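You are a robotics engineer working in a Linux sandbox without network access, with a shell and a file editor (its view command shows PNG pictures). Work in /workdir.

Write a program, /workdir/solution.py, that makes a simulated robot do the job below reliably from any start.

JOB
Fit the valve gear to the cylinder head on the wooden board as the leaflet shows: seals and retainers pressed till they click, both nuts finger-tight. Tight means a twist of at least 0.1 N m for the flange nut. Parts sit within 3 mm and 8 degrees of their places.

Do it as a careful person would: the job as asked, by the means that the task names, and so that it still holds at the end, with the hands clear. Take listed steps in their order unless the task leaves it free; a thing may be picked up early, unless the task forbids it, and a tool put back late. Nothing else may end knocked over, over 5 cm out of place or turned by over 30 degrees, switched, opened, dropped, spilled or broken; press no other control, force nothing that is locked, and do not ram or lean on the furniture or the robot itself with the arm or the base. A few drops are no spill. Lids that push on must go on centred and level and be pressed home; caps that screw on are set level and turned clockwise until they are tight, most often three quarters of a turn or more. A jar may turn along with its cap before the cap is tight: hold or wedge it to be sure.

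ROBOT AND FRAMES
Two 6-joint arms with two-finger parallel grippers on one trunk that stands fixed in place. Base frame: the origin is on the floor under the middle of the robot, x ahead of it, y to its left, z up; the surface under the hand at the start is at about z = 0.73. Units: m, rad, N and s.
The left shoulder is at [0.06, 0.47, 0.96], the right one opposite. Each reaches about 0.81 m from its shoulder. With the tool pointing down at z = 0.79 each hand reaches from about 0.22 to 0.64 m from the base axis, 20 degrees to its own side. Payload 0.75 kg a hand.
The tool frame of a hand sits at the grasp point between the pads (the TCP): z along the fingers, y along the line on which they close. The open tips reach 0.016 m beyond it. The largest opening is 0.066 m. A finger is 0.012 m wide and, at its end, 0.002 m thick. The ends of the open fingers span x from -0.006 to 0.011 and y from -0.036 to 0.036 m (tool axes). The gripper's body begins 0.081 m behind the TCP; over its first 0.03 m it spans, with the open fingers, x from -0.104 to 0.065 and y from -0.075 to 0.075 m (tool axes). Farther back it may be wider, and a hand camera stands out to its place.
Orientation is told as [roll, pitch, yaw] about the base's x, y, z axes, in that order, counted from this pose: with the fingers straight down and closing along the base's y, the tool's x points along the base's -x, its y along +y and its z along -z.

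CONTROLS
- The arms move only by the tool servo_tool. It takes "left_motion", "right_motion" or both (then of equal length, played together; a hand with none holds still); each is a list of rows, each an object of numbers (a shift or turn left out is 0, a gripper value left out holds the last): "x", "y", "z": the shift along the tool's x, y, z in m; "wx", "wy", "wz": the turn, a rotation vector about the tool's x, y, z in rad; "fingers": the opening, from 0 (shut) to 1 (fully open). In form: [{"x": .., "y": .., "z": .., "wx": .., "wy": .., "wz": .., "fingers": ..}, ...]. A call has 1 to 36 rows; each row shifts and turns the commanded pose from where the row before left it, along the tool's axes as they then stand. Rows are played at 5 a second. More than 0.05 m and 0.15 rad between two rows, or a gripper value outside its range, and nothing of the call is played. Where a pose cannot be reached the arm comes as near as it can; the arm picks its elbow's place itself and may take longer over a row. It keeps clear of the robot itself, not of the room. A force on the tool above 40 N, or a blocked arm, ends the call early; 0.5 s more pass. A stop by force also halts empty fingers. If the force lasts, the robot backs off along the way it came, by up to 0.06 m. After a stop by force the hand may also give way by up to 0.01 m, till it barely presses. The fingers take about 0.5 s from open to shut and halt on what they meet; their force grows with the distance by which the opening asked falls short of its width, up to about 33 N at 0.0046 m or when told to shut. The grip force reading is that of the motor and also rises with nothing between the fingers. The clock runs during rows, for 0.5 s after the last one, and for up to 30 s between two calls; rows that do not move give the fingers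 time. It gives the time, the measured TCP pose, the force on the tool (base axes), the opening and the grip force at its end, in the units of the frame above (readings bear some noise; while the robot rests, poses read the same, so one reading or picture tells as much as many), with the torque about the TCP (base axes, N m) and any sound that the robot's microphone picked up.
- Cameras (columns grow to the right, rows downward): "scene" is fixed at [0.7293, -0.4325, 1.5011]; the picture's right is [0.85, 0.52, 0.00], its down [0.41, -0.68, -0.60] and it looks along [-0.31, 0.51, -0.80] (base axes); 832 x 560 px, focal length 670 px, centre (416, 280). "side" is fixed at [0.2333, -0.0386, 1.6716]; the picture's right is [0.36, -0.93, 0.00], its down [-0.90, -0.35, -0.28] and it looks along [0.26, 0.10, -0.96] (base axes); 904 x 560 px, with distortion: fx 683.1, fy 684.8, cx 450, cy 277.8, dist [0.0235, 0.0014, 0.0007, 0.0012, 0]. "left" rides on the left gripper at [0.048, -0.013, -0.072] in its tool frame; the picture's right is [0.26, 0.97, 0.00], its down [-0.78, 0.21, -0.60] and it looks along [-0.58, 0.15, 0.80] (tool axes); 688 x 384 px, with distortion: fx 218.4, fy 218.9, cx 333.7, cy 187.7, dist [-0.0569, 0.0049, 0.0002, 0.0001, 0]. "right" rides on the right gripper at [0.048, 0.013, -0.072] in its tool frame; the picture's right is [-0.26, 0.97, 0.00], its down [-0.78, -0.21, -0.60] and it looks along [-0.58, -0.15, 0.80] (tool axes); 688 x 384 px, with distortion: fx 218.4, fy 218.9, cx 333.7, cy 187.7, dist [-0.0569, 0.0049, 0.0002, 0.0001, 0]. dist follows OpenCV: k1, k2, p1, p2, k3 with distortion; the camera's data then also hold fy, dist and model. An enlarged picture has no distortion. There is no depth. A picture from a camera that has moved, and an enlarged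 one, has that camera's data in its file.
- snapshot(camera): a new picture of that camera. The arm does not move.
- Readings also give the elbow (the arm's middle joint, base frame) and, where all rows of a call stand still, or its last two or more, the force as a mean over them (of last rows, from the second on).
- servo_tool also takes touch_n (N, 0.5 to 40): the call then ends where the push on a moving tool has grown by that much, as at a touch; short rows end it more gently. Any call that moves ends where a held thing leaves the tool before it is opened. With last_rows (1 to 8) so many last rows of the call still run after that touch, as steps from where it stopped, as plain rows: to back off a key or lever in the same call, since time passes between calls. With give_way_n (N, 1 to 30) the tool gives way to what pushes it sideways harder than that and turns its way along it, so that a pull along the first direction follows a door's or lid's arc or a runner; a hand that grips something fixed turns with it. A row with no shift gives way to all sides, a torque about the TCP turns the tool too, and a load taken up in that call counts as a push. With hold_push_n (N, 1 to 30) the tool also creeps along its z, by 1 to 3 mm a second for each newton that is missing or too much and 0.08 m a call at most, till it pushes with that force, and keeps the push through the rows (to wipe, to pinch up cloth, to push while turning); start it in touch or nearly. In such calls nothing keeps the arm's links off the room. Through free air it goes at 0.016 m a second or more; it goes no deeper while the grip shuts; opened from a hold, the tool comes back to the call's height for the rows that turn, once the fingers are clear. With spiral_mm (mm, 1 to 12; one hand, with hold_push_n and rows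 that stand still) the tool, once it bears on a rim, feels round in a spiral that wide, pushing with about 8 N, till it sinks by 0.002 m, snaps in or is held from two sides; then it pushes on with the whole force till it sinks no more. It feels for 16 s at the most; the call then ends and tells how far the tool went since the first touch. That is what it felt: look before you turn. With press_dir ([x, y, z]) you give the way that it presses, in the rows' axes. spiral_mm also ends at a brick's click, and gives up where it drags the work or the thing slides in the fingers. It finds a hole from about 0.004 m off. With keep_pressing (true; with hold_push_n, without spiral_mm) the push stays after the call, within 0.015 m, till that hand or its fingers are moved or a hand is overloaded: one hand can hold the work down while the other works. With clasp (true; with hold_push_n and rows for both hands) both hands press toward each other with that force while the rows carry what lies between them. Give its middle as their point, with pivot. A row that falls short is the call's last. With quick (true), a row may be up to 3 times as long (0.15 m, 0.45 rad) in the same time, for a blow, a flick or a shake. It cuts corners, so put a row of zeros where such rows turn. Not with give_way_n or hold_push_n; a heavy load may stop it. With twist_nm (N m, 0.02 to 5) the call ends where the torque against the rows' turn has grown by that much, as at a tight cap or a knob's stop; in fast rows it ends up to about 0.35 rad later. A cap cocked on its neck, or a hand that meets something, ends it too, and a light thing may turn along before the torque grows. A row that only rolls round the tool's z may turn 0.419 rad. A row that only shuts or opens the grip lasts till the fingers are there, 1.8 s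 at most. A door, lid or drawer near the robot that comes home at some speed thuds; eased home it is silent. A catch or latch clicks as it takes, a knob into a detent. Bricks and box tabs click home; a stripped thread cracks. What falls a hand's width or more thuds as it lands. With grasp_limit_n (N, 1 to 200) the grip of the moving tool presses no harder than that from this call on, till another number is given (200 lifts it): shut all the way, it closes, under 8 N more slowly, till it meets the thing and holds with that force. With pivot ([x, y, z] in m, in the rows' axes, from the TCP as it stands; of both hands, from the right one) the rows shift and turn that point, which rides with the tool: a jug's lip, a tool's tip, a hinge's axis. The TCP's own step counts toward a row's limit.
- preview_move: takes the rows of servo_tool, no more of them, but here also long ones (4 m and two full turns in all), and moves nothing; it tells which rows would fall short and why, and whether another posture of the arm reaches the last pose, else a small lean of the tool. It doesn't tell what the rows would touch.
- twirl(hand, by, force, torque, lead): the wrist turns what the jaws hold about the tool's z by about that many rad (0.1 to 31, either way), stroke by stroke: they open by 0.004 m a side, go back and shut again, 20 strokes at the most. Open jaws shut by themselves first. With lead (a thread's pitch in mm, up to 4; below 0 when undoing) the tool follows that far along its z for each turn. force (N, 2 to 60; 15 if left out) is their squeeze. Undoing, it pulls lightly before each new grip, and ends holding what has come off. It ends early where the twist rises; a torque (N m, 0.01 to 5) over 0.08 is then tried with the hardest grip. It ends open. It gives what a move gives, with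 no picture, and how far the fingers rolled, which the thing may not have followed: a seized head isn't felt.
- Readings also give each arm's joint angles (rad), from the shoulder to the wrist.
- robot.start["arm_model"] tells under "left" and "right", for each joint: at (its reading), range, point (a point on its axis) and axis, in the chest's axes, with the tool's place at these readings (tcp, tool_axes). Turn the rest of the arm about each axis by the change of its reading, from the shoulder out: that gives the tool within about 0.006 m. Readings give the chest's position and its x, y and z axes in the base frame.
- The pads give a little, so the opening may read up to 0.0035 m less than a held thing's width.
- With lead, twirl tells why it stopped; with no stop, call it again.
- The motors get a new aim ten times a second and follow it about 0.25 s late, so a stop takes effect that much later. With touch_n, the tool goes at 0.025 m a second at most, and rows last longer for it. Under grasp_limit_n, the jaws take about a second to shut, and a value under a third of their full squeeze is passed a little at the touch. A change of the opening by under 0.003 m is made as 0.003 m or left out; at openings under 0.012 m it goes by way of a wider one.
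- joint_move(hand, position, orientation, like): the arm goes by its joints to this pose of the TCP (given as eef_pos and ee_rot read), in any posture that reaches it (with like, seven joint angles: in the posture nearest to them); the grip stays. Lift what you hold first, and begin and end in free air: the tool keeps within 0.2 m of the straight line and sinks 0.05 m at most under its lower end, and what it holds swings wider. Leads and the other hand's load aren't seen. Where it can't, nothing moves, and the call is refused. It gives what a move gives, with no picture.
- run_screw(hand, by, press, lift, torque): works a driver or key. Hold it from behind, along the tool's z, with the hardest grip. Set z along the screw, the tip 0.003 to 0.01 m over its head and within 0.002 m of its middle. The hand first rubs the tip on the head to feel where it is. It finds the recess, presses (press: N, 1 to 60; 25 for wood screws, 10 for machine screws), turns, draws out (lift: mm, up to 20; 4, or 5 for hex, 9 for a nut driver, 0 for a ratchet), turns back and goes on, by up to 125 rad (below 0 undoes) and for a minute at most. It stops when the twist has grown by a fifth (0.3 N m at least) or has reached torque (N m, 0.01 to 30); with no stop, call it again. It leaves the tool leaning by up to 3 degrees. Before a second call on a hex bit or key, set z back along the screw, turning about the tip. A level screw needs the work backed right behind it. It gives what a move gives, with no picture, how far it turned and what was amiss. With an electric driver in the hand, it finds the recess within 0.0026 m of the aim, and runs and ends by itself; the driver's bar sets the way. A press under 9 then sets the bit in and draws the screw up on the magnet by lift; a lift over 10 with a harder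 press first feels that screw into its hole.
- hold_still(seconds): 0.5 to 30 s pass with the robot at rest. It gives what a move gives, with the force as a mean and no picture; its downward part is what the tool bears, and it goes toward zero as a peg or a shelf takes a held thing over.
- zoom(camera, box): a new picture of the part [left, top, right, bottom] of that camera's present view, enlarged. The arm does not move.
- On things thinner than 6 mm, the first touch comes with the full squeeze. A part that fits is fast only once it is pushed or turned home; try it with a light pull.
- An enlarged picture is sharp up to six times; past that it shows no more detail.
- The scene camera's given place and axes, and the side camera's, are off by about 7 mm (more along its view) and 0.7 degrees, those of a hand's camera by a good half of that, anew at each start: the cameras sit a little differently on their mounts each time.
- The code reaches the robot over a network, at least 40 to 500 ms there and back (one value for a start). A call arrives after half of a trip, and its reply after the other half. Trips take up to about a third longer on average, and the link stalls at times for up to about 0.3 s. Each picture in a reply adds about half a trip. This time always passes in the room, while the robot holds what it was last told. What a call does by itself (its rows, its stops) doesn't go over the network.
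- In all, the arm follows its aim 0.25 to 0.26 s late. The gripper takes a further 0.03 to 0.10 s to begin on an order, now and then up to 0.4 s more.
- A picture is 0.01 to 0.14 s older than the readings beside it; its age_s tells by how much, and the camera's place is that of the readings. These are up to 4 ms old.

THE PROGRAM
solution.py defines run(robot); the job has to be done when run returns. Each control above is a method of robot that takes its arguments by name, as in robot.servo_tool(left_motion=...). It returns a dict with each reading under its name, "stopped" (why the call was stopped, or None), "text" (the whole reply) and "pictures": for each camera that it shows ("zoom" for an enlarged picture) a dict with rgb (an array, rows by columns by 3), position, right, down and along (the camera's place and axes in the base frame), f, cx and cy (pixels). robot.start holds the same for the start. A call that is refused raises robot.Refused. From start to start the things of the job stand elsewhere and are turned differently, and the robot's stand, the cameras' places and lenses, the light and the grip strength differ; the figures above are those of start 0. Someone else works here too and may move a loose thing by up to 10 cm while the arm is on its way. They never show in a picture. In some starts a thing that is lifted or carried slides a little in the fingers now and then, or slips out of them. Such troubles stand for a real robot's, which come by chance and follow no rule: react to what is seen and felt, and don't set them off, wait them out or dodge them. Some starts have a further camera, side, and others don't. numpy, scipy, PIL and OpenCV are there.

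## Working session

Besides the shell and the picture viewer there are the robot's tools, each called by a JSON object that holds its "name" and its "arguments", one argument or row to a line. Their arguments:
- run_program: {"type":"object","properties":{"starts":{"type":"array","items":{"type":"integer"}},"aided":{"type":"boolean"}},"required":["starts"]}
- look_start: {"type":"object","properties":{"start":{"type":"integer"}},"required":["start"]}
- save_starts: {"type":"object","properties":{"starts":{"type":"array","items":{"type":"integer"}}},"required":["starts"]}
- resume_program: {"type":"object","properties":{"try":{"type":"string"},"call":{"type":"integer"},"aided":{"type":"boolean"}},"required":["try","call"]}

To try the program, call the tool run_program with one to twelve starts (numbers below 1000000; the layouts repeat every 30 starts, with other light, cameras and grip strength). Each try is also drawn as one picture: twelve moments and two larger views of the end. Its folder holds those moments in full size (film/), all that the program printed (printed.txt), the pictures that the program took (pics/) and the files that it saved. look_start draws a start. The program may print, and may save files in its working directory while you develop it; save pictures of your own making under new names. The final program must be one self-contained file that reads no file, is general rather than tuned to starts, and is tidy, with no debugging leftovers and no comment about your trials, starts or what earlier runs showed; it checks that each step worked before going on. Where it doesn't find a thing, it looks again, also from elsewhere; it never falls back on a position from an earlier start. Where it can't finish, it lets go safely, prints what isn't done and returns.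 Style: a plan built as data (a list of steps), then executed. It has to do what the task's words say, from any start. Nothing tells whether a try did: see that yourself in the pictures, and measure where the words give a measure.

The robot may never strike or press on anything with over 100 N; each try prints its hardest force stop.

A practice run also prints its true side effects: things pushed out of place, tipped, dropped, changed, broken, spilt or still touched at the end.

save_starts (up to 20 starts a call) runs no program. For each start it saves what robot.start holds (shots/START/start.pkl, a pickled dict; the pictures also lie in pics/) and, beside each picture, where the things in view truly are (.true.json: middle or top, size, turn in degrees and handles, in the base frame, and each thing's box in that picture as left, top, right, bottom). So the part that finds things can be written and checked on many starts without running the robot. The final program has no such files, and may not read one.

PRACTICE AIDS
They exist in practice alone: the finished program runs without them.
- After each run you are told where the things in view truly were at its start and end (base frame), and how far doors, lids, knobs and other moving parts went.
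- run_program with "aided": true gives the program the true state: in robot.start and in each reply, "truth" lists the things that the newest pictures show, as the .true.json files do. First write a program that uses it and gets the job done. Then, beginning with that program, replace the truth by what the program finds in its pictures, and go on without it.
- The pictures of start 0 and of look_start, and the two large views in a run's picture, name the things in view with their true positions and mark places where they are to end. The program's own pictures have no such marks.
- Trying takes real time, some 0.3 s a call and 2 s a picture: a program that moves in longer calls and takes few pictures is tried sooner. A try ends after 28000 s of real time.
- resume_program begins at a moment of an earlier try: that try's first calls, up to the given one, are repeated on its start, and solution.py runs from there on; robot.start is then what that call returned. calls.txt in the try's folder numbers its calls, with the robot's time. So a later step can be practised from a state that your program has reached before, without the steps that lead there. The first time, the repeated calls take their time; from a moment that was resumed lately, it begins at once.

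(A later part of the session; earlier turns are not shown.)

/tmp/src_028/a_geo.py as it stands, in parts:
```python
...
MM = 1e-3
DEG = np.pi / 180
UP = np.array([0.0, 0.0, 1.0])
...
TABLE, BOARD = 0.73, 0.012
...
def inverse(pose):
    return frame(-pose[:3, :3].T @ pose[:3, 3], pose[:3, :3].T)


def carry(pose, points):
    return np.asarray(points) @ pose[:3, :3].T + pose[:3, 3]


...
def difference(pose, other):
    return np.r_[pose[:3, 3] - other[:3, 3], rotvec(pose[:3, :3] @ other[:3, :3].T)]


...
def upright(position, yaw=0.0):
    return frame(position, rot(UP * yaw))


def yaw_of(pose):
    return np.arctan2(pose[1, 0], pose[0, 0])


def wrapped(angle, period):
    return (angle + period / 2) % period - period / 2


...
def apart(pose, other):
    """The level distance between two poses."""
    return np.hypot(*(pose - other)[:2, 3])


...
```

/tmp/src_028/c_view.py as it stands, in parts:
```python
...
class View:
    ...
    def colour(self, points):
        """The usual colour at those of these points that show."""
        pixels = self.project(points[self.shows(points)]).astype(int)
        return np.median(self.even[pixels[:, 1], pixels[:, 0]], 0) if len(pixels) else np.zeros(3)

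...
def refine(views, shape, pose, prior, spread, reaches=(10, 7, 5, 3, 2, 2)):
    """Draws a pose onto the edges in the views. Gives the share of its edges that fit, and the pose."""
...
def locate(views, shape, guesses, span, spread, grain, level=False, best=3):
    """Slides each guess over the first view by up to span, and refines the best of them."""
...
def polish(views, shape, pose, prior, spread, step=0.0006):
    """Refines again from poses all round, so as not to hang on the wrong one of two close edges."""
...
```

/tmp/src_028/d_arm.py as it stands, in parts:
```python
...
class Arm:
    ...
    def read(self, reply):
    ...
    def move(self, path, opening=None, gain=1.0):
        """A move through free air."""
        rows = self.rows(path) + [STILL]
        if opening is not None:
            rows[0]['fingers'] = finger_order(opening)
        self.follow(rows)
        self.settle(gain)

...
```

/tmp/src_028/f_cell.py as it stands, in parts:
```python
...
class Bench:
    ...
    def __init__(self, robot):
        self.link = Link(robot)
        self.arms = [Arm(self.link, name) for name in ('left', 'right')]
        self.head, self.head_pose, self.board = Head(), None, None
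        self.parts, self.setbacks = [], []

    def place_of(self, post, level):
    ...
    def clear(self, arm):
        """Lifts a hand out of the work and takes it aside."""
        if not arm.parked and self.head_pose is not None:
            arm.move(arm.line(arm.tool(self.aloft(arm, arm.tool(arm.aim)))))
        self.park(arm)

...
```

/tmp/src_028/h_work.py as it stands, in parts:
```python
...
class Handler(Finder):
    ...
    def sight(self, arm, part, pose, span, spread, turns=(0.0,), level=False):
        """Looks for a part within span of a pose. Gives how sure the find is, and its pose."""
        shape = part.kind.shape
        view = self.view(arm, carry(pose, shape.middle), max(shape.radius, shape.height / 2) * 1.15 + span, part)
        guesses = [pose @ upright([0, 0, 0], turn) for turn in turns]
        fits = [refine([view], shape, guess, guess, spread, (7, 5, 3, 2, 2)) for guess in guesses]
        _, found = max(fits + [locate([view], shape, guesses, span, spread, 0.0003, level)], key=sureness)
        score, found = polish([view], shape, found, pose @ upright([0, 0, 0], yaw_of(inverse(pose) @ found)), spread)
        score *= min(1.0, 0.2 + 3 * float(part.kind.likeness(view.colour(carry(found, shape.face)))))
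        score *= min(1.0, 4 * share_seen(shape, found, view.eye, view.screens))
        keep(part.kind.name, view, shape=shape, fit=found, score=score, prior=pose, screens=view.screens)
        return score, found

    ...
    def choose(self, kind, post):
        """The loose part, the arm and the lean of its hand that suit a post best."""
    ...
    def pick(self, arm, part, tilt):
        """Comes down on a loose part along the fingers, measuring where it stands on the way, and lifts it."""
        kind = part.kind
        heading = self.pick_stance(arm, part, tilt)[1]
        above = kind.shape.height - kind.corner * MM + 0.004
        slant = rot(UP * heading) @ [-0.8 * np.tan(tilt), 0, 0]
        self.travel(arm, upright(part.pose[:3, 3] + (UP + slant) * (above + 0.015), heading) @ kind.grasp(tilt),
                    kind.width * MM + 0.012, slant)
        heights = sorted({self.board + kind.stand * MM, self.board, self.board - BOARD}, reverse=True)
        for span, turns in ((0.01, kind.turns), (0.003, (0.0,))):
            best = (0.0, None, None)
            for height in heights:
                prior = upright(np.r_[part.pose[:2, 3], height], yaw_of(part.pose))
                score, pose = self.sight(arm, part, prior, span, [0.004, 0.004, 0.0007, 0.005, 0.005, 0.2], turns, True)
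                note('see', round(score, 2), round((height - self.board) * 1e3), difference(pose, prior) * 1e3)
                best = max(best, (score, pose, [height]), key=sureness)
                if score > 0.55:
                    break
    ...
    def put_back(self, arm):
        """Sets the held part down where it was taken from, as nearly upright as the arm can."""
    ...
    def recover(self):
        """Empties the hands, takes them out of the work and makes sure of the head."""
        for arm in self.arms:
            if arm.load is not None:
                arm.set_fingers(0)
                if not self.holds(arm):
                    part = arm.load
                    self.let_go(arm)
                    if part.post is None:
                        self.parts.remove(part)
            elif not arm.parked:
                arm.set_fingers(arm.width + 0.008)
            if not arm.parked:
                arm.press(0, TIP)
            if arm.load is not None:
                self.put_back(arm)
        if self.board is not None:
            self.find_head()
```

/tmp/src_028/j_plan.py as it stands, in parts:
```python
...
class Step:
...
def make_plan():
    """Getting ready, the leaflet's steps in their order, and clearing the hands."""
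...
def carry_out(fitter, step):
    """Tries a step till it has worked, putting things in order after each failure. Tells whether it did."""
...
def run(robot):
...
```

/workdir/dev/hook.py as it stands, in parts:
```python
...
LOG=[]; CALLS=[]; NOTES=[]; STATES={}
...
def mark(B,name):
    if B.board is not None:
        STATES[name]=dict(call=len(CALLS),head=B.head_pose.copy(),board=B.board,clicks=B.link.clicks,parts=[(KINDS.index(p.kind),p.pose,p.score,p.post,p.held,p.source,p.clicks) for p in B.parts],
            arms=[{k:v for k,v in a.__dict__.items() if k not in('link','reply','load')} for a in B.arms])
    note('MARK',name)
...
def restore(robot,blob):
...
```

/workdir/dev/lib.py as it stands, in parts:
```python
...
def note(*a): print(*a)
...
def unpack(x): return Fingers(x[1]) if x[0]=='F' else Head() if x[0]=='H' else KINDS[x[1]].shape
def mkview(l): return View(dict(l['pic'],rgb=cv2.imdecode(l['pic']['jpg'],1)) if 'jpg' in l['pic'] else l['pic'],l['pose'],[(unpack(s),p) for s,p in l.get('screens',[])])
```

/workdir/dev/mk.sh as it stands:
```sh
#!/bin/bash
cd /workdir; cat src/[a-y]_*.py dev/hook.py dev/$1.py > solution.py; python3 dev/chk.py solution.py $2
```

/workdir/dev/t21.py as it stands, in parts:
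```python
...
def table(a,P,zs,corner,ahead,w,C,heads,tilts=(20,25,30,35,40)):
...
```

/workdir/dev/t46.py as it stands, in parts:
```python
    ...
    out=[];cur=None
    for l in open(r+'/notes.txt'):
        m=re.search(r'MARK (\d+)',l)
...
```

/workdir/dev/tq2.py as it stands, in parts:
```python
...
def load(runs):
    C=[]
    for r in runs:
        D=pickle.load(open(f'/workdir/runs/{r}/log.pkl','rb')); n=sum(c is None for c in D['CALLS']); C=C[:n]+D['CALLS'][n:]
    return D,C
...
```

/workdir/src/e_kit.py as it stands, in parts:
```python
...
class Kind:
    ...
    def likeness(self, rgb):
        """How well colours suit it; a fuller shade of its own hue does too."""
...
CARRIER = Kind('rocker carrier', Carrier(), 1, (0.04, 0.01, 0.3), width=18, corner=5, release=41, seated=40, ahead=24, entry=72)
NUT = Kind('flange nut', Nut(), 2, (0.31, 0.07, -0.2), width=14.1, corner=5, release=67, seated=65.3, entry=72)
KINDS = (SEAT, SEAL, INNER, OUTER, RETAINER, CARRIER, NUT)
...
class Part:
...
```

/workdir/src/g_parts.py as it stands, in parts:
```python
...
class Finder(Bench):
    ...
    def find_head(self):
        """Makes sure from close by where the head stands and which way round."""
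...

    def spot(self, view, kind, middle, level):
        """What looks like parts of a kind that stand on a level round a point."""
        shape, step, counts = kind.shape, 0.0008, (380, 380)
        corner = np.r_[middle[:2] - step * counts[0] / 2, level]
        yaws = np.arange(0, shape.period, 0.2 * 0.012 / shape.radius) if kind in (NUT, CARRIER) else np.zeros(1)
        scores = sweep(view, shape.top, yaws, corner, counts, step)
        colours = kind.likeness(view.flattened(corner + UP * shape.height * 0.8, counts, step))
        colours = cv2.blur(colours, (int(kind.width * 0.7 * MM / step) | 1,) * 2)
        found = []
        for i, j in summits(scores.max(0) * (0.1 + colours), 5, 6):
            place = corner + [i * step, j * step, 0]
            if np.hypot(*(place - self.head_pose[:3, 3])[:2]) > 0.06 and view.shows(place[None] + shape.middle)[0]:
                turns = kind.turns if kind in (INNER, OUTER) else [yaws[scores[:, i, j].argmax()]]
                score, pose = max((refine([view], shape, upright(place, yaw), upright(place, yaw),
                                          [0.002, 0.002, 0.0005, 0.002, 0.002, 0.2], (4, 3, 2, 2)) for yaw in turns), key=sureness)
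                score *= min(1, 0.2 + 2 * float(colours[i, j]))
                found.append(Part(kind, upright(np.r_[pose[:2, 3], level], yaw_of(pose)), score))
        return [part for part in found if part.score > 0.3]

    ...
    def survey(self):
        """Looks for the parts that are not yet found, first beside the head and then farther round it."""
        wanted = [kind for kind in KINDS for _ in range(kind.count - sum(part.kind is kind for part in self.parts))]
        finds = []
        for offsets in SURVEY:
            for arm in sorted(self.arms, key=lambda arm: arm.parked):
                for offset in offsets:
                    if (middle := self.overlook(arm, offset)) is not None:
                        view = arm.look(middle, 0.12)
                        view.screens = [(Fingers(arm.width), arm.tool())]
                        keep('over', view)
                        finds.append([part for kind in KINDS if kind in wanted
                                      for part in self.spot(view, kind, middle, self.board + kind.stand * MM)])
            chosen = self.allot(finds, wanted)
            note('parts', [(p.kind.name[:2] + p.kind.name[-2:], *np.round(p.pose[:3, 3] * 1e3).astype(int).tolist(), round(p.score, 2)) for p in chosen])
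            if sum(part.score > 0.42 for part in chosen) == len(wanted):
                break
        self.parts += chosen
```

View /workdir/v/a.png

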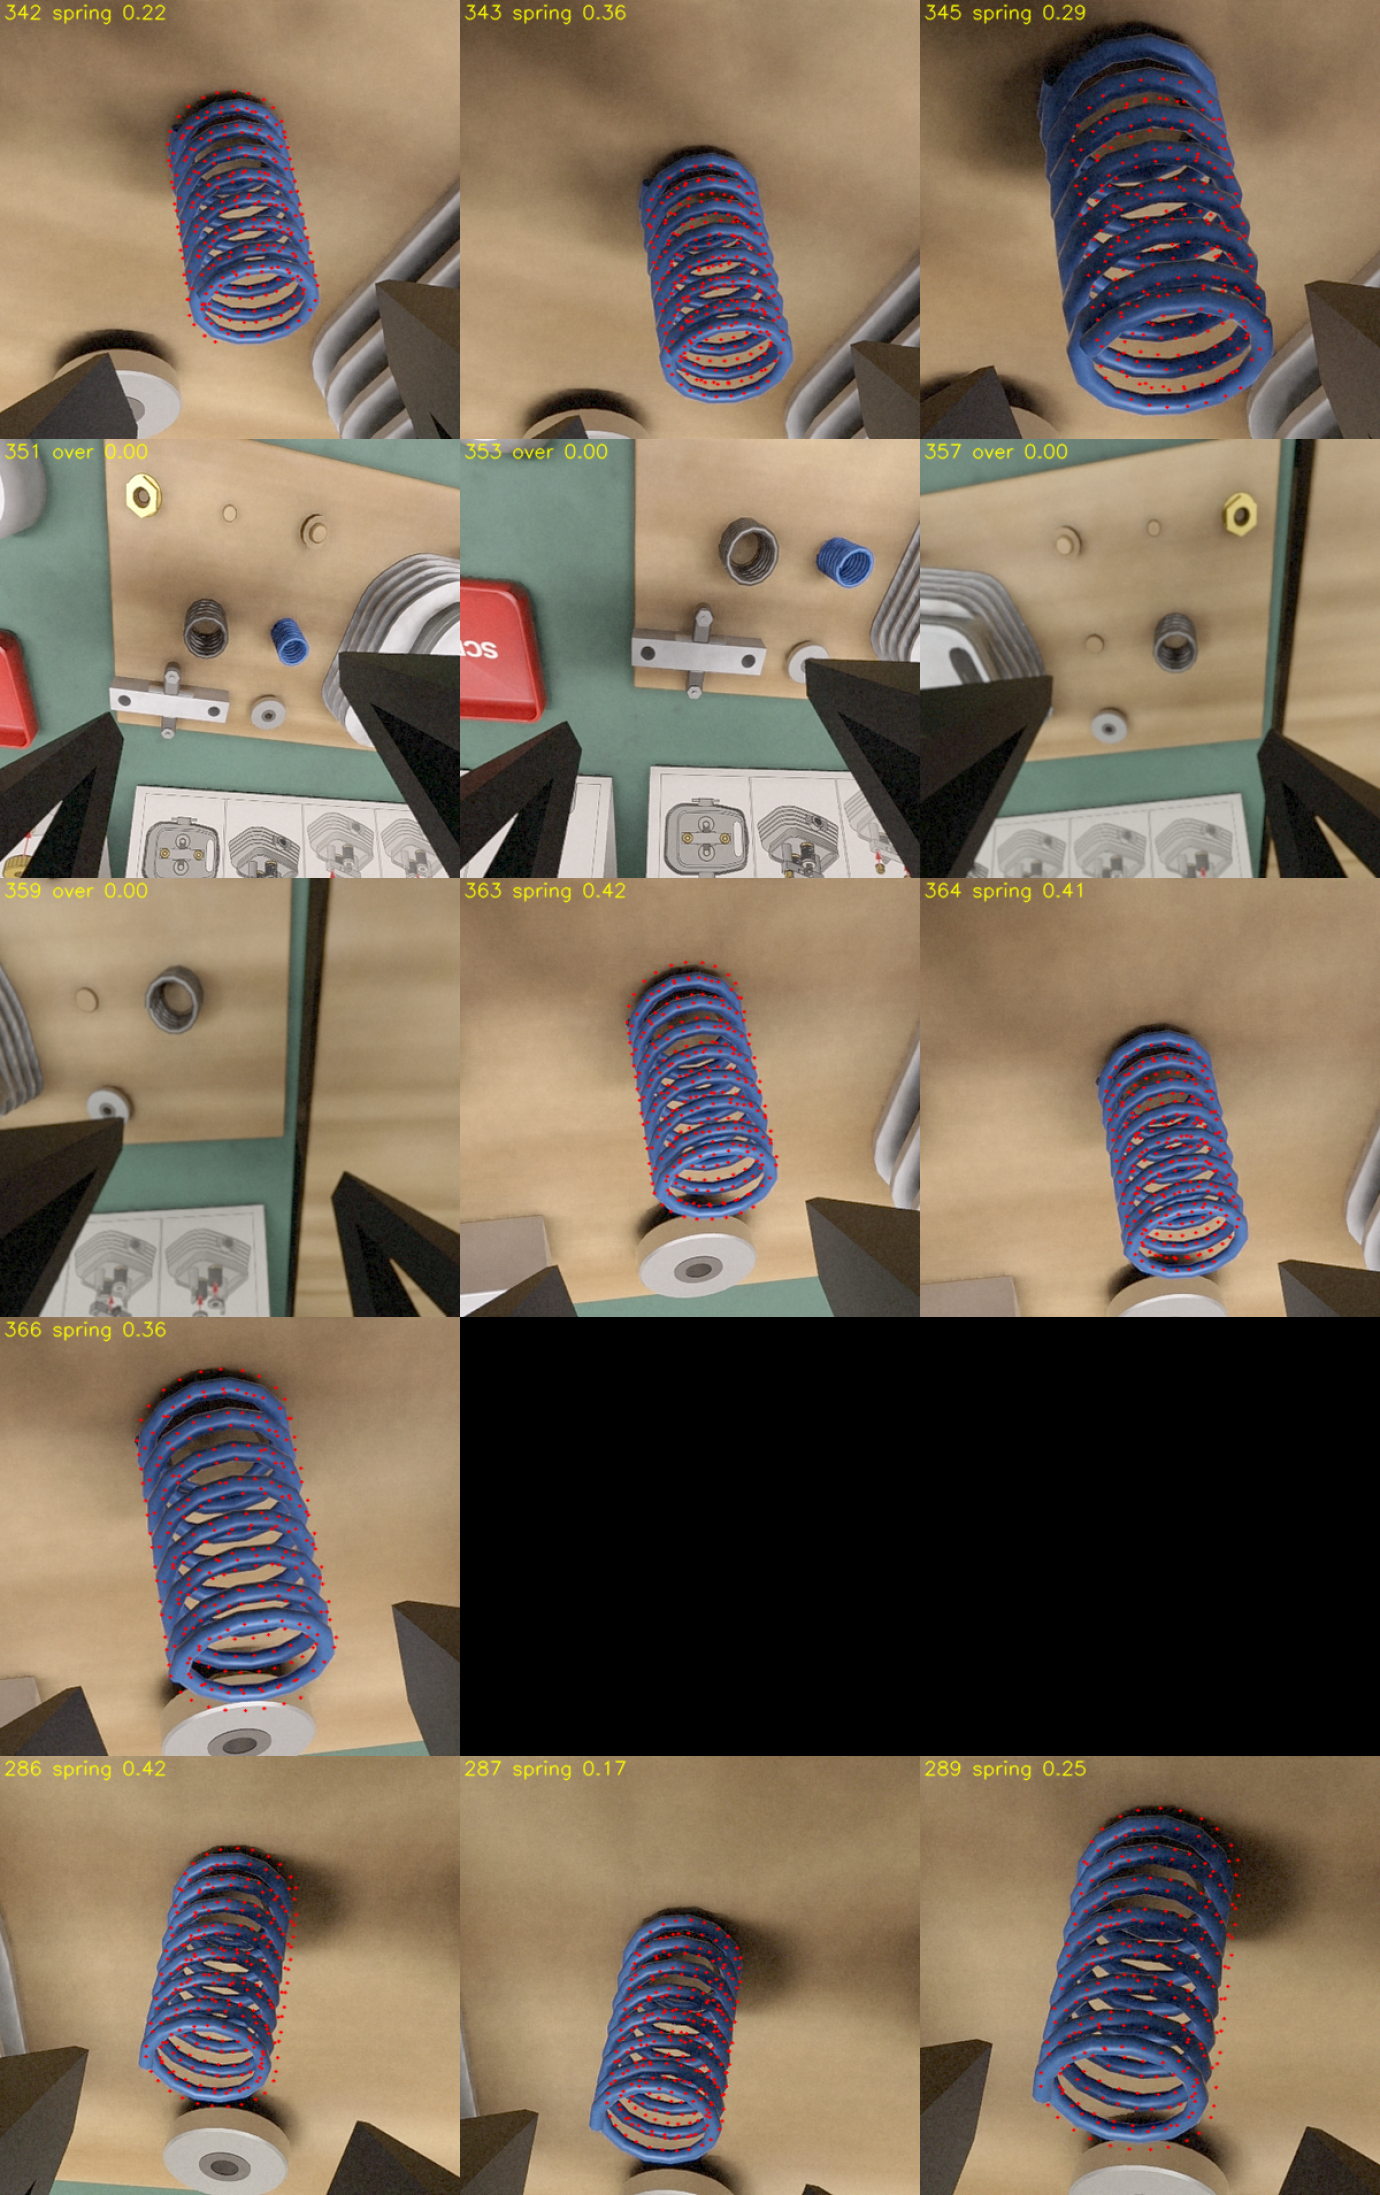

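```bash
cd /workdir/dev && nproc && cat > t51.py <<'EOF'
from lib import *
from multiprocessing import Pool
cv2.setNumThreads(1)
def job(run):
    D=pickle.load(open(run+'/log.pkl','rb')); out=[]
    see={int(n.split()[0]):n for n in D['NOTES'] if ' see ' in n}
    for l in D['LOG']:
        if l['tag'] in('inner spring','outer spring') and l['call'] in see and l['score']<0.5 and ' -12 ' not in see[l['call']]:
            v=mkview(l); sh=unpack(l['shape']); kind=KINDS[l['shape'][1]]; pose=l['prior']; spread=[0.004,0.004,0.0007,0.005,0.005,0.2]
            t=time.time(); res=[]
            for turn in np.arange(24)*15*DEG:
                g=pose@upright([0,0,0],turn)
                s,f=locate([v],sh,[g],0.01,spread,0.0003,True)
                s,f=polish([v],sh,f,g,spread)
                res.append((s,f))
            s,f=max(res,key=sureness)
            raw=refine([v],sh,l['fit'],l['fit'],spread,(2,))[0]
            out.append(f"{run[-11:]} {l['call']} {l['tag'][:5]} logged {l['score']:.2f} raw {raw:.2f} best {s:.2f} d {np.round(difference(f,l['fit'])*1e3,1)} like {float(kind.likeness(v.colour(carry(f,sh.face)))):.2f} {' '.join('%2d'%(r[0]*100) for r in res)}")
    return out
if __name__=='__main__':
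    with Pool(4) as p:
        for o in p.imap(job,sorted(glob.glob('/workdir/runs/02[89]_start*'))):
            for x in o: print(x)
EOF
time python3 t51.py
```

```text
2
028_start17 391 inner logged 0.42 raw 0.44 best 0.55 d [   0.7   -0.4    0.7    1.9   -4.6 2068. ] like 0.80 53 53 51 50 49 34 47 33 36 34 35 33 41 36 36 35 31 33 31 49 51 52 53 54
028_start17 395 inner logged 0.44 raw 0.46 best 0.60 d [   0.5   -0.3    1.1    0.1   -1.  2332.7] like 0.89 32 33 33 49 50 51 51 58 57 59 55 55 51 53 50 52 47 48 46 30 41 39 32 31
028_start21 431 outer logged 0.49 raw 0.49 best 0.63 d [   0.6    0.3    1.6    0.2   -2.2 2251.3] like 0.98 36 36 50 36 50 51 55 58 58 63 38 38 38 40 38 34 39 40 38 38 37 38 34 39
028_start21 434 outer logged 0.43 raw 0.44 best 0.56 d [   0.7    0.3    1.4    0.4   -3.7 1989.2] like 0.90 43 42 44 45 46 45 51 53 55 55 53 47 38 38 37 34 33 33 32 34 33 31 42 40
029_start22 286 inner logged 0.42 raw 0.43 best 0.62 d [    0.5    -1.     -0.3    -1.      3.3 -3049.3] like 0.77 57 38 60 40 61 40 60 41 43 42 42 42 43 42 42 41 41 42 43 43 41 43 41 43
029_start22 289 inner logged 0.25 raw 0.36 best 0.62 d [   0.5   -0.8   -0.5    3.1   -0.1 2934.2] like 0.89 37 36 36 35 35 37 36 39 37 58 57 61 59 59 57 57 35 52 38 39 37 37 37 38
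029_start27 342 inner logged 0.22 raw 0.41 best 0.62 d [    1.      0.7    -0.1    -2.1     1.6 -1308.2] like 0.93 41 38 40 59 61 59 57 44 41 40 42 40 43 40 42 43 39 43 39 40 41 39 40 40
029_start27 363 inner logged 0.42 raw 0.41 best 0.57 d [    1.2     0.1     0.1    -2.5     1.9 -2438.6] like 0.94 54 56 38 57 40 38 42 43 41 40 41 43 41 42 44 42 44 43 41 43 43 44 43 42
029_start27 366 inner logged 0.36 raw 0.35 best 0.60 d [    1.5     0.     -0.7    -3.6     0.9 -2154.3] like 0.91 35 47 38 39 38 37 38 49 46 48 49 56 52 59 57 60 55 54 53 55 36 36 37 36
real	0m28.279s
user	0m46.448s
sys	0m0.803s
```

```bash
cd /workdir && grep -H "TROUBLE" runs/02[5-9]_start*/notes.txt | sed 's/runs\///; s/\/notes.txt//' | cut -c1-140; grep -l -i "slip\|left the" runs/*/printed.txt 2>/dev/null | head; grep -h "STOP" runs/02[5-9]*/notes.txt | cut -c1-200
```

```text
025_start13: 715 TROUBLE the right arm was stopped: stopped in row 6 (right hand): the held thing left the tool; the commanded pose is now t
025_start13: 836 TROUBLE the rocker carrier does not go down its post
025_start13: 850 TROUBLE out of the right arm's reach
025_start13: 854 TROUBLE out of the right arm's reach
025_start13: 858 TROUBLE out of the right arm's reach
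025_start13: 860 TROUBLE out of the right arm's reach
025_start13: 860 TROUBLE out of the right arm's reach
025_start13: 862 TROUBLE out of the right arm's reach
025_start13: 864 TROUBLE out of the right arm's reach
025_start13: 866 TROUBLE out of the right arm's reach
025_start13: 868 TROUBLE out of the right arm's reach
025_start13: 870 TROUBLE out of the right arm's reach
025_start6: 985 TROUBLE the head is not where it was
025_start8: 435 TROUBLE the right arm was stopped: stopped in row 6 (right hand): the held thing left the tool; the commanded pose is now th
026_start13: 714 TROUBLE the right arm was stopped: stopped in row 6 (right hand): the held thing left the tool; the commanded pose is now t
026_start13:1193 TROUBLE the head is not where it was
026_start13:1231 TROUBLE the cylinder head was not found
026_start13:1259 TROUBLE the cylinder head was not found
026_start13:1287 TROUBLE the cylinder head was not found
026_start13:1315 TROUBLE the cylinder head was not found
026_start13:1343 TROUBLE the cylinder head was not found
028_start13: 643 TROUBLE out of the right arm's reach
028_start13: 737 TROUBLE out of the right arm's reach
028_start13: 831 TROUBLE out of the right arm's reach
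028_start13:1464 TROUBLE out of the right arm's reach
028_start16: 249 TROUBLE out of the right arm's reach
028_start17: 326 TROUBLE the left arm was stopped: stopped in row 4 (left hand): the force on the tool passed its limit at 40 N (the reading
028_start17: 654 TROUBLE the retainer is not seen in its place
028_start18: 216 TROUBLE the stem seal is not where it was seen
028_start18: 502 TROUBLE the retainer is not seen in its place
028_start20: 622 TROUBLE the retainer is not seen in its place
028_start21:1199 TROUBLE out of the right arm's reach
028_start22: 121 TROUBLE the spring seat is not in the fingers
028_start22: 528 TROUBLE the retainer is not seen in its place
028_start22:1260 TROUBLE out of the right arm's reach
029_start22: 289 TROUBLE the inner spring is not where it was seen
029_start27: 345 TROUBLE the inner spring is not where it was seen
runs/024_start0/printed.txt
runs/025_start13/printed.txt
runs/025_start8/printed.txt
runs/026_start13/printed.txt
 715 STOP stopped in row 6 (right hand): the held thing left the tool; the commanded pose is now the measured one
 435 STOP stopped in row 6 (right hand): the held thing left the tool; the commanded pose is now the measured one
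 714 STOP stopped in row 6 (right hand): the held thing left the tool; the commanded pose is now the measured one
 326 STOP stopped in row 4 (left hand): the force on the tool passed its limit at 40 N (the readings are from after the stop); the commanded pose is now the measured one
```

```bash
cd /workdir && sed -n '/MARK 4 /,/MARK 5 /p' runs/028_start22/notes.txt | grep -v hover | cut -c1-200 | head -30; echo; grep -B12 -A14 "TROUBLE" runs/025_start8/notes.txt | grep -v hover | cut -c1-160; echo;  grep -B8 -A8 "714 TROUBLE" runs/026_start13/notes.txt | grep -v hover | cut -c1-160; cat runs/024_start0/printed.txt | head -5 | cut -c1-200
```

```text
 129 MARK 4 fit spring seat 2 of 2
 129 choose spring seat (-24.0, 0.0) [(3.5, 'r', 30), (4.0, 'r', 35), (4.8, 'r', 40)]
 133 see 0.69 8 [ 0.6  0.2 -0.   0.7 -0.5  0.1]
 137 see 0.69 8 [-0.2  0.1  0.   0.9 -1.5 -0.1]
 142   at [ 0.3  0.1 -0.2  1.2 -0.3 -2.6]
 144 hold 0.72 0.0255 [ 5.4 -0.  12.6] [-0.5 -0.3 -0.2 -2.6 -2.8  6.8]
 145 bring 1.7 15
 147 hold 0.7 0.0255 [ 5.3 -0.1 12.9] [-0.1 -0.1  0.3  1.  -2.9 -2.2]
 148 head 0.65 [ 0.7 -0.4  0.3  2.  -0.7 -0.1]
 165 hold 0.7 0.0255 [ 5.3 -0.1 12.8] [ 0.   0.  -0.1  0.2 -0.1 -2.5]
 165 down True [-24.   -0.5   7.1] lag -1.5
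 168 head 0.62 [-0.3  0.2 -0.4  1.8 -0.1  0.3]
 169 on post 0.65 [-23.8  -0.3  -0.1] [ 12.5 -25.7]
 169 MARK 5 fit stem seal 1 of 2

 416 choose outer spring (-24.0, 0.0) [(2.8, 'r', 30), (3.2, 'r', 35), (3.5, 'r', 25)]
 420 see 0.57 0 [   0.8   -0.4   -0.4   -2.3   -0.8 2407.3]
 422 see 0.54 0 [-0.1 -0.4 -0.3  1.4 -0.8  0.5]
 432   at [1.4 1.  0.5 5.  3.2 1.1]
 434 hold 0.5 0.026 [17.  -0.7 34.4] [ -0.6   1.5  -0.  -12.6  -4.8 -52.7]
 435 STOP stopped in row 6 (right hand): the held thing left the tool; the commanded pose is now the measured one
 435 TROUBLE the right arm was stopped: stopped in row 6 (right hand): the held thing left the tool; the commanded pose is now the measured one
 442 refind 0.68 [-0.5  0.1  0.3  1.3  1.6  1.9]
 452 parts [('oung', 533, -158, 742, np.float64(0.49))]
 452 choose outer spring (-24.0, 0.0) [(4.7, 'r', 35), (4.9, 'r', 25), (5.4, 'r', 40)]
 454 see 0.64 0 [   0.     0.1    0.5    0.2   -1.5 2496.9]
 456 see 0.58 0 [ -0.   -0.1   0.7   0.6  -0.1 -48.3]
 463   at [-0.3  0.7 -0.9 -1.6  1.5  2.3]
 465 hold 0.56 0.0258 [17.5 -0.5 32. ] [-0.3 -1.3 -0.  24.6 -0.1 -7.6]
 466 bring 0.6 26
 468 hold 0.58 0.0258 [17.6 -0.5 32. ] [ 0.   0.   0.1 -3.4  4.8  1.5]
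 469 head 0.71 [ 0.7  0.3  0.   0.6 -1.1 -2. ]

 704 see 0.71 0 [-0.1 -0.  -0.5  4.2 -0.4  0. ]
 711   at [-0.  -0.1 -0.3 -1.   2.9 -1.4]
 713 hold 0.71 0.0174 [-10.8  -0.   33.6] [-1.8 -2.4  0.3  9.8 -0.4  4.4]
 714 STOP stopped in row 6 (right hand): the held thing left the tool; the commanded pose is now the measured one
 714 TROUBLE the right arm was stopped: stopped in row 6 (right hand): the held thing left the tool; the commanded pose is now the measured one
 721 refind 0.48 [-0.3  0.4 -0.3 -0.1  1.  -0.1]
 731 parts [('roer', 600, -163, 739, np.float64(0.77))]
 731 choose rocker carrier (0.0, 0.0) [(5.9, 'r', 40), (7.3, 'r', 35), (10.5, 'r', 30)]
 733 see 0.74 0 [ 0.2  1.1 -0.7  5.4  1.   2.9]
 735 see 0.73 0 [-0.3  0.  -0.6  4.8  0.9 -0.3]
1193 head 0.59 [-0.2 -0.1 -0.1  1.9  0.1  4.1]
1194 nut 40 58.4 slipped 16 twist 0.45
1196 DONE
```

```bash
cd /workdir && sed -n '/MARK 3 /,/MARK 4 /p' runs/028_start22/notes.txt | grep -v hover | cut -c1-200 | tail -18; grep -c "" /dev/null; for f in runs/02[5-9]_start*/notes.txt; do awk -v f=$f '/ hold /{ s=$0; gsub(/[\[\]]/," ",s); n=split(s,a," "); d=sqrt(a[8]^2+a[9]^2+a[10]^2); r=sqrt(a[11]^2+a[12]^2); if (prev ~ /bring/ && (d>1.2 || r>60)) print f, $0 } { if ($0 !~ /hover/) prev=$0 }' $f; done | cut -c6-150
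```

```text
  80 parts [('spat', 484, -93, 747, 0.61), ('spat', 482, 131, 747, 0.59), ('stal', 485, -140, 739, 0.71), ('stal', 481, 180, 739, 0.78), ('inng', 539, 133, 739, 0.66), ('inng', 541, -93, 739, 0.6), ('
  80 choose spring seat (24.0, 0.0) [(4.8, 'l', 30), (4.9, 'l', 35), (5.6, 'l', 40)]
  84 see 0.66 8 [ 0.8 -0.6 -0.2 -0.1 -0.8  0. ]
  86 see 0.69 8 [ 0.1  0.1 -0.4 -0.6 -0.8 -0. ]
  91   at [-0.1 -0.7  0.5  3.2 -1.2 -2.5]
  93 hold 0.71 0.0262 [ 4.7  0.  13.9] [-0.4 -0.8  0.1 10.6 -2.6  0.8]
  94 bring 2.6 291
  96 hold 0.64 0.0262 [ 4.7  0.  13.8] [ 0.  -0.  -0.  -4.5  0.5 -7.1]
  97 head 0.71 [-0.7 -0.1  0.3 -2.6 -2.9 -0.9]
 109 hold 0.6 0.0262 [ 4.9 -0.1 13.6] [ 0.2 -0.1 -0.3 -4.1  1.  -9.6]
 109 down False [25.8  0.1 21.2] lag -0.0
 111 head 0.69 [-0.3 -0.2  0.1 -3.7 -2.7 -0.7]
 121 TROUBLE the spring seat is not in the fingers
 126 ends [0.69, 0.53]
 126 find head 0.69 [ 1.4  0.2  0.  -0.6  1.   0.1]
 128 head 0.7 [-0.8 -0.7 -0.5 -3.7 -1.7  1.9]
 129 on post 0.62 [23.5  0.  -0. ] [ -8.  -12.7]
 129 MARK 4 fit spring seat 2 of 2
0
025_start4/notes.txt  137 hold 0.72 0.0251 [ 6.  -0.1 15.9] [  0.7  -0.1   1.9   5.  -10.6  -2.4]
025_start4/notes.txt  441 hold 0.65 0.0254 [24.1 -0.8 39. ] [  7.   -0.8   6.2 -41.   90.3 -96.8]
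026_start13/notes.txt  747 hold 0.75 0.0174 [-9.2 -0.4 36.1] [-0.8 -0.3  1.1 -1.4 -2.2 -1.4]
028_start13/notes.txt  542 hold 0.77 0.0174 [-9.5 -0.2 36.4] [-0.9 -0.3  1.2  0.6 -3.4 -2.1]
028_start13/notes.txt  676 hold 0.75 0.0174 [-9.  -0.6 35.9] [-0.7 -0.4  1.   4.3 -3.2 -7.4]
028_start13/notes.txt  769 hold 0.77 0.0174 [-9.3 -0.7 36.1] [-0.8 -0.3  1.1  1.3 -2.9 -4.6]
028_start13/notes.txt  862 hold 0.77 0.0174 [-9.5 -0.6 34.6] [-0.9 -0.4  1.2  2.3 -3.1 -4.1]
028_start14/notes.txt  584 hold 0.75 0.0175 [-9.1 -0.  35.9] [-0.8 -0.2  1.  -0.9 -2.4 -1.7]
028_start18/notes.txt  352 hold 0.68 0.0171 [16.1 -0.2 34.5] [ 0.7  0.2  1.  11.7  2.7 35.2]
028_start19/notes.txt  558 hold 0.77 0.0178 [-9.1 -0.  36.7] [-0.8 -0.1  1.2 -3.5 -2.4 -0.5]
029_start25/notes.txt  361 hold 0.68 0.017 [17.3  0.2 34.5] [ 1.3 -0.1 -0.2 12.  44.5 11.8]
029_start26/notes.txt  421 hold 0.38 0.025 [18.4 -0.2 36.4] [  1.8   0.4   1.9 -19.3   9.1 -17. ]
```

```bash
cd /workdir && cp -r src /tmp/src_029 && python3 - <<'EOF'
def sub(f,a,b):
    s=open(f).read(); assert s.count(a)==1,(f,a,s.count(a)); open(f,'w').write(s.replace(a,b))
sub('src/h_work.py','''        _, found = max(fits + [locate([view], shape, guesses, span, spread, 0.0003, level)], key=sureness)
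        score, found = polish([view], shape, found, pose @ upright([0, 0, 0], yaw_of(inverse(pose) @ found)), spread)
''','''        fits += [locate([view], shape, [guess], span, spread, 0.0003, level) for guess in guesses]
        score, found = 0.0, pose
        for _, fit in sorted(fits, key=sureness, reverse=True):
            prior = pose @ upright([0, 0, 0], yaw_of(inverse(pose) @ fit))
            score, found = max((score, found), polish([view], shape, fit, prior, spread), key=sureness)
            if score > 0.55:
                break
''')
sub('src/h_work.py','''        heights = sorted({self.board + kind.stand * MM, self.board, self.board - BOARD}, reverse=True)
''','''        heights = self.levels(kind)
''')
sub('src/g_parts.py','''    def spot(self, view, kind, middle, level):
''','''    def levels(self, kind):
        """The heights at which a loose part may stand: in its place, elsewhere on the board, or on the table."""
        return sorted({self.board + kind.stand * MM, self.board, self.board - BOARD}, reverse=True)

    def spot(self, view, kind, middle, level):
''')
sub('src/g_parts.py','''                        finds.append([part for kind in KINDS if kind in wanted
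                                      for part in self.spot(view, kind, middle, self.board + kind.stand * MM)])
''','''                        finds.append([part for kind in KINDS if kind in wanted
                                      for level in self.levels(kind)[:None if self.surveyed else 1]
                                      for part in self.spot(view, kind, middle, level)])
''')
sub('src/g_parts.py','''        self.parts += chosen
''','''        self.parts, self.surveyed = self.parts + chosen, True
''')
sub('src/f_cell.py','''        self.parts, self.setbacks = [], []
''','''        self.parts, self.setbacks, self.surveyed = [], [], False
''')
sub('src/h_work.py','''        if self.board is not None:
            self.find_head()
''','''        if self.board is not None:
            before = self.head_pose
            self.find_head()
            if apart(before, self.head_pose) > 0.015:  # its board may have taken the loose parts along
                self.parts = [part for part in self.parts if part.post is not None]
''')
EOF
sed -i 's/B.board=st\[.board.\];/B.board=st["board"]; B.surveyed=bool(st["parts"]);/' dev/hook.py; grep -n surveyed dev/hook.py | cut -c1-120; cat dev/rs.py
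cat > dev/t52.py <<'EOF'
# re-run sight() on logged pictures, compare with logged fit
from lib import *
from multiprocessing import Pool
cv2.setNumThreads(1)
class F(Handler):
    def __init__(s): pass
    def view(s,*a): return s.v
def job(run):
    D=pickle.load(open(run+'/log.pkl','rb')); out=[]; nn={}
    for n in D['NOTES']:
        p=n.split()
        if p[1] in('see','hold','on','nut'): nn.setdefault(int(p[0]),p)
    f=F(); first=True; T=0
    for l in D['LOG']:
        if l['tag'] in('head','over') or l['call'] not in nn: continue
        p=nn[l['call']]; kind=KINDS[l['shape'][1]]; f.v=mkview(l); part=Part(kind,l['prior'])
        if l['score']>0.56: continue
        if p[1]=='see': a=(0.01,[0.004,0.004,0.0007,0.005,0.005,0.2],kind.turns,True)
        elif p[1]=='hold': a=(0.003,[0.001]*3+[0.05]*3)
        elif p[1]=='on': a=(0.005,[0.001,0.001,0.004,0.05,0.05,0.3],kind.turns)
        else: a=(0.003,[0.001,0.001,0.002,0.02,0.02,0.3],kind.turns)
        t=time.time(); s,q=f.sight(None,part,l['prior'],*a); t=time.time()-t; T+=t
        d=difference(q,l['fit'])
        if np.abs(d[:3]).max()>0.0008 or s<l['score']-0.05 or (kind is NUT and abs(wrapped(d[5],60*DEG))>3*DEG): out.append(f"{run[-11:]} {l['call']} {p[1]} {l['tag'][:8]} {l['score']:.2f}->{s:.2f} {np.round(d*1e3,1)} {t:.1f}s")
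    return out+[f'{run[-11:]} total {T:.0f}s']
if __name__=='__main__':
    with Pool(2) as p:
        for o in p.imap(job,sorted(glob.glob('/workdir/runs/029_start*'))):
            for x in o: print(x)
EOF
cd dev; time python3 t52.py
```

```text
33:    B=Fitter(Spy(robot,start)); B.head_pose=st['head']; B.board=st["board"]; B.surveyed=bool(st["parts"]); B.link.cli
# rs.py RUN STEPNO eN : build solution.py resuming from a marked state; prints the call number
import sys,pickle,base64,zlib,subprocess
D=pickle.load(open(f'/workdir/runs/{sys.argv[1]}/log.pkl','rb')); name=[k for k in D['STATES'] if k.split()[0]==sys.argv[2]][0]; st=D['STATES'][name]; start=dict(D['start'])
start['pictures']={k:dict(p,rgb=p['rgb'] if isinstance(p['rgb'],tuple) else p['rgb'].shape) for k,p in start['pictures'].items()}
subprocess.run(['/workdir/dev/mk.sh',sys.argv[3]])
open('/workdir/solution.py','a').write('\nSTATE=%r\nBLOB=%r\n'%(name,base64.b64encode(zlib.compress(pickle.dumps((st,start))))))
print(name,'call',st['call'])
029_start13 total 11s
029_start22 286 see inner sp 0.42->0.60 [    0.6    -1.     -0.      0.2     3.3 -2540.8] 0.6s
029_start22 289 see inner sp 0.25->0.60 [    0.5    -0.8    -0.3    -1.3    -0.1 -3084.2] 0.6s
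029_start22 total 12s
029_start23 total 8s
029_start25 423 on outer sp 0.47->0.51 [   0.1   -0.3    1.4  -19.3  -14.3 1402.8] 2.6s
029_start25 total 11s
029_start26 402 on outer sp 0.38->0.47 [  -0.3    0.3   -2.9  -35.9    5.6 1803.1] 2.2s
029_start26 total 10s
029_start27 291 see inner sp 0.30->0.12 [ 12.3  -5.3   0.3  -0.3   0.2 909.1] 2.9s
029_start27 342 see inner sp 0.22->0.57 [   1.     0.8    0.3   -0.6    1.3 -731.1] 0.9s
029_start27 343 see inner sp 0.36->0.09 [   -0.4    -0.1     0.     -1.     -1.2 -2337.8] 3.6s
029_start27 345 see inner sp 0.29->0.33 [   -2.3    -2.9    -0.3     2.3     1.5 -2355.9] 4.2s
029_start27 363 see inner sp 0.42->0.57 [    1.2     0.1     0.1    -2.7     2.  -2438.3] 4.9s
029_start27 364 see inner sp 0.41->0.41 [   1.3   -0.2   -0.1   -1.1    1.6 -783.1] 3.9s
029_start27 366 see inner sp 0.36->0.59 [    1.4    -0.     -0.7    -3.3     0.6 -2135. ] 0.8s
029_start27 525 hold outer sp 0.43->0.36 [-0.1 -0.   0.1 -0.3  0.5 -0.4] 0.2s
029_start27 total 45s
real	1m13.284s
user	1m43.789s
sys	0m0.518s
```

```bash
cd /workdir && cat > dev/e19.py <<'EOF'
MOVES={5:(-0.08,-0.03,0),7:(-0.10,0.0,0),9:(-0.10,0.03,0),11:(0.0,0.085,0),13:(-0.19,0.03,0.7),14:(-0.08,0.0,0.3)}
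def displace(B,kind,post,move):
    part,arm,tilt=B.choose(kind,post); old=part.pose
    B.pick(arm,part,tilt)
    p=old[:3,3]+[move[0],move[1]*np.sign(old[1,3])*(-1 if kind is CARRIER else 1),0]
    p[2]=B.board-(BOARD if move[0] else 0)
    part.source=upright(p,yaw_of(part.source)+move[2]); B.put_back(arm); B.clear(arm); part.pose=old; note('MOVED',kind.name,p*1e3)
def run(robot):
    B=restore(robot,BLOB); first=int(STATE.split()[0])
    try:
        for i,step in list(enumerate(make_plan()))[first:]:
            mark(B,f'{i} {step.title}')
            if i in MOVES: B.setbacks=[]; displace(B,*step.arguments,MOVES[i])
            if i>=14: step=Step(step.title,step.actions[:1],step.arguments)
            if not carry_out(B,step):
                note('GAVE UP'); print('GAVE UP'); carry_out(B,make_plan()[-1]); break
        else: note('DONE'); print('DONE')
    except Exception: note(traceback.format_exc()); print(traceback.format_exc()[-600:])
    finally:
        pickle.dump(dict(LOG=LOG,CALLS=CALLS,STATES=STATES,NOTES=NOTES,start=B.link.start),open('log.pkl','wb')); open('notes.txt','w').write('\n'.join(NOTES))
EOF
python3 dev/rs.py 029_start23 5 e19
```

```text
5 fit stem seal 1 of 2 call 165
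```

{"name": "resume_program", "arguments": {
  "try": "029_start23",
  "call": 165
}}

```text
start 23: the program ran to its end; ended at 1905 s after 891 calls; force stops 0; side effects: none; picture: runs/030_start23/film.png
truly, at the start (base frame, m): spring seat middle [0.479, 0.127, 0.752], turned -90.0 degrees; inner valve spring middle [0.536, 0.127, 0.759], turned -90.0 degrees; outer valve spring middle [0.536, 0.18, 0.759], turned -90.0 degrees; spring seat middle [0.479, -0.097, 0.752], turned -90.0 degrees; inner valve spring middle [0.536, -0.097, 0.759], turned -90.0 degrees; outer valve spring middle [0.536, -0.15, 0.759], turned -90.0 degrees; rocker carrier middle [0.595, -0.168, 0.751], turned -90.0 degrees; stem seal middle [0.479, 0.175, 0.748], turned -90.0 degrees; spring retainer middle [0.597, 0.123, 0.748], turned -90.0 degrees; flange nut middle [0.479, 0.22, 0.748], turned -90.0 degrees; stem seal middle [0.479, -0.145, 0.748], turned -90.0 degrees; spring retainer middle [0.597, -0.093, 0.748], turned -90.0 degrees; flange nut middle [0.479, -0.19, 0.748], turned -90.0 degrees; lapped cylinder head middle [0.541, 0.016, 0.806], turned -90.0 degrees; parts board middle [0.539, 0.015, 0.742], turned -90.0 degrees; float bowl middle [0.482, -0.27, 0.752], turned -90.0 degrees
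truly, at the end (base frame, m): spring seat middle [0.561, 0.015, 0.8], turned -137.0 degrees; inner valve spring middle [0.561, 0.015, 0.817], turned -173.0 degrees; outer valve spring middle [0.559, 0.015, 0.817], turned -175.0 degrees; spring seat middle [0.513, 0.015, 0.8], turned -127.0 degrees; inner valve spring middle [0.513, 0.015, 0.817], turned -110.0 degrees; outer valve spring middle [0.513, 0.014, 0.817], turned -99.0 degrees; rocker carrier middle [0.537, 0.015, 0.847], turned -90.0 degrees; stem seal middle [0.562, 0.015, 0.814], turned -167.0 degrees; spring retainer middle [0.562, 0.015, 0.835], turned -120.0 degrees; flange nut middle [0.538, 0.047, 0.87], turned -8.0 degrees; stem seal middle [0.514, 0.015, 0.814], turned -30.0 degrees; spring retainer middle [0.514, 0.015, 0.835], turned -119.0 degrees; flange nut middle [0.538, -0.017, 0.87], turned -105.0 degrees; jet baffle middle [0.467, -0.34, 0.735], turned -90.0 degrees; float bowl middle [0.482, -0.27, 0.752], turned -90.0 degrees; bowl nut middle [0.527, -0.335, 0.737], turned -90.0 degrees
fit stem seal 1 of 2: the stem seal is not where it was seen
fit inner spring 1 of 2: the inner spring is not where it was seen
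fit outer spring 1 of 2: the outer spring is not where it was seen
fit retainer 1 of 2: the retainer is not where it was seen
fit rocker carrier 1 of 1: the rocker carrier is not where it was seen
fit flange nut 1 of 2: the flange nut is not where it was seen
DONE
```

```bash
cd /workdir && ls runs | tail -3 && grep -E "MOVED|parts|TROUBLE|STOP| see " runs/030_start23/notes.txt | cut -c1-130 | grep -A7 MOVED | head -70
```

```text
029_start26
029_start27
030_start23
 194 MOVED stem seal [400.5 150.1 727.4]
 196 see 0.02 0 [-5.8 -6.2 -0.4  0.1 -0.1  0. ]
 197 see 0.02 -12 [ 2.   3.8  0.1 -0.2 -0.1  0. ]
 197 TROUBLE the stem seal is not where it was seen
 211 parts []
 225 parts [('stal', 402, 152, 727, np.float64(0.65))]
 227 see 0.22 0 [-9.7 -7.  -0.5  0.1 -0.  -0.1]
 228 see 0.69 -12 [-0.7 -1.5  0.4  0.1 -1.7  0.3]
--
 375 MOVED inner spring [437.1 132.7 727.4]
 377 see 0.01 0 [  13.2    1.7    0.6    1.2    0.9 2325.4]
 378 see 0.01 -12 [  -0.9   -0.4    0.    -0.3   -0.2 2306.9]
 378 TROUBLE the inner spring is not where it was seen
 392 parts []
 406 parts [('inng', 437, 133, 727, np.float64(0.48))]
 408 see 0.13 0 [ -10.4   -6.2   -0.6    1.9   -2.2 1620.8]
 409 see 0.52 -12 [-0.2 -0.7  0.5 -1.2  0.7  4.5]
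--
 559 MOVED outer spring [437.  215.5 727.4]
 561 see 0.05 0 [   -0.4    -2.7    -0.      0.3     0.  -1588.9]
 562 see 0.06 -12 [    4.7     3.6     0.2    -0.3     0.3 -3089.6]
 562 TROUBLE the outer spring is not where it was seen
 576 parts [('oung', 581, 64, 727, np.float64(0.31))]
 590 parts [('oung', 437, 216, 727, np.float64(0.6))]
 592 see 0.32 0 [ -7.2  -8.4  -0.4   0.2   0.1 921.8]
 593 see 0.6 -12 [   0.6   -1.1   -0.    -1.1    0.6 2267.4]
--
 730 MOVED retainer [597.9 213.6 739.4]
 732 see 0.04 0 [ 4.4 -2.6  0.2  0.1  0.1 -0. ]
 733 see 0.04 -12 [ 0.9 -0.4  0.   0.   0.   0. ]
 733 TROUBLE the retainer is not where it was seen
 747 parts [('reer', 598, 215, 739, np.float64(0.76))]
 751 see 0.65 0 [ 0.6 -0.9 -0.7 -0.  -0.1  0. ]
 754 see 0.64 0 [-0.2  0.1 -0.7 -0.4  1.  -0. ]
 800 see 0.64 0 [-0.3  1.4 -0.8 -0.3 -0.8 -0.5]
--
 868 MOVED rocker carrier [ 407.4 -132.6  727.4]
 870 see 0.15 0 [-10.7  -3.9  -0.1   0.2   0.2  71.8]
 871 see 0.05 -12 [ 1.6 -0.7 -0.1  0.4  0.1 66. ]
 871 TROUBLE the rocker carrier is not where it was seen
 885 parts [('roer', 738, -180, 727, np.float64(0.4))]
 899 parts [('roer', 408, -133, 727, np.float64(0.87))]
 903 see 0.35 0 [-9.9  9.1 -0.4 -1.3 -2.9  0.4]
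 904 see 0.77 -12 [-0.4 -1.7  0.5 -3.7 -3.2 -1.8]
--
 960 MOVED flange nut [400.1 225.3 727.4]
 962 see 0.07 0 [ -0.8   4.4  -0.    0.1  -0.1 539.4]
 963 see 0.04 -12 [  2.3  10.7   0.2  -0.3  -0.  -21.7]
 963 TROUBLE the flange nut is not where it was seen
 977 parts [('flut', 535, -146, 739, np.float64(0.33))]
 991 parts [('flut', 401, 225, 727, np.float64(0.55))]
 993 see 0.19 0 [ 1.9  8.2 -0.2  0.1  0.1 54.4]
 994 see 0.77 -12 [   0.6   -1.2    0.3   -4.2    0.6 1053.1]
```

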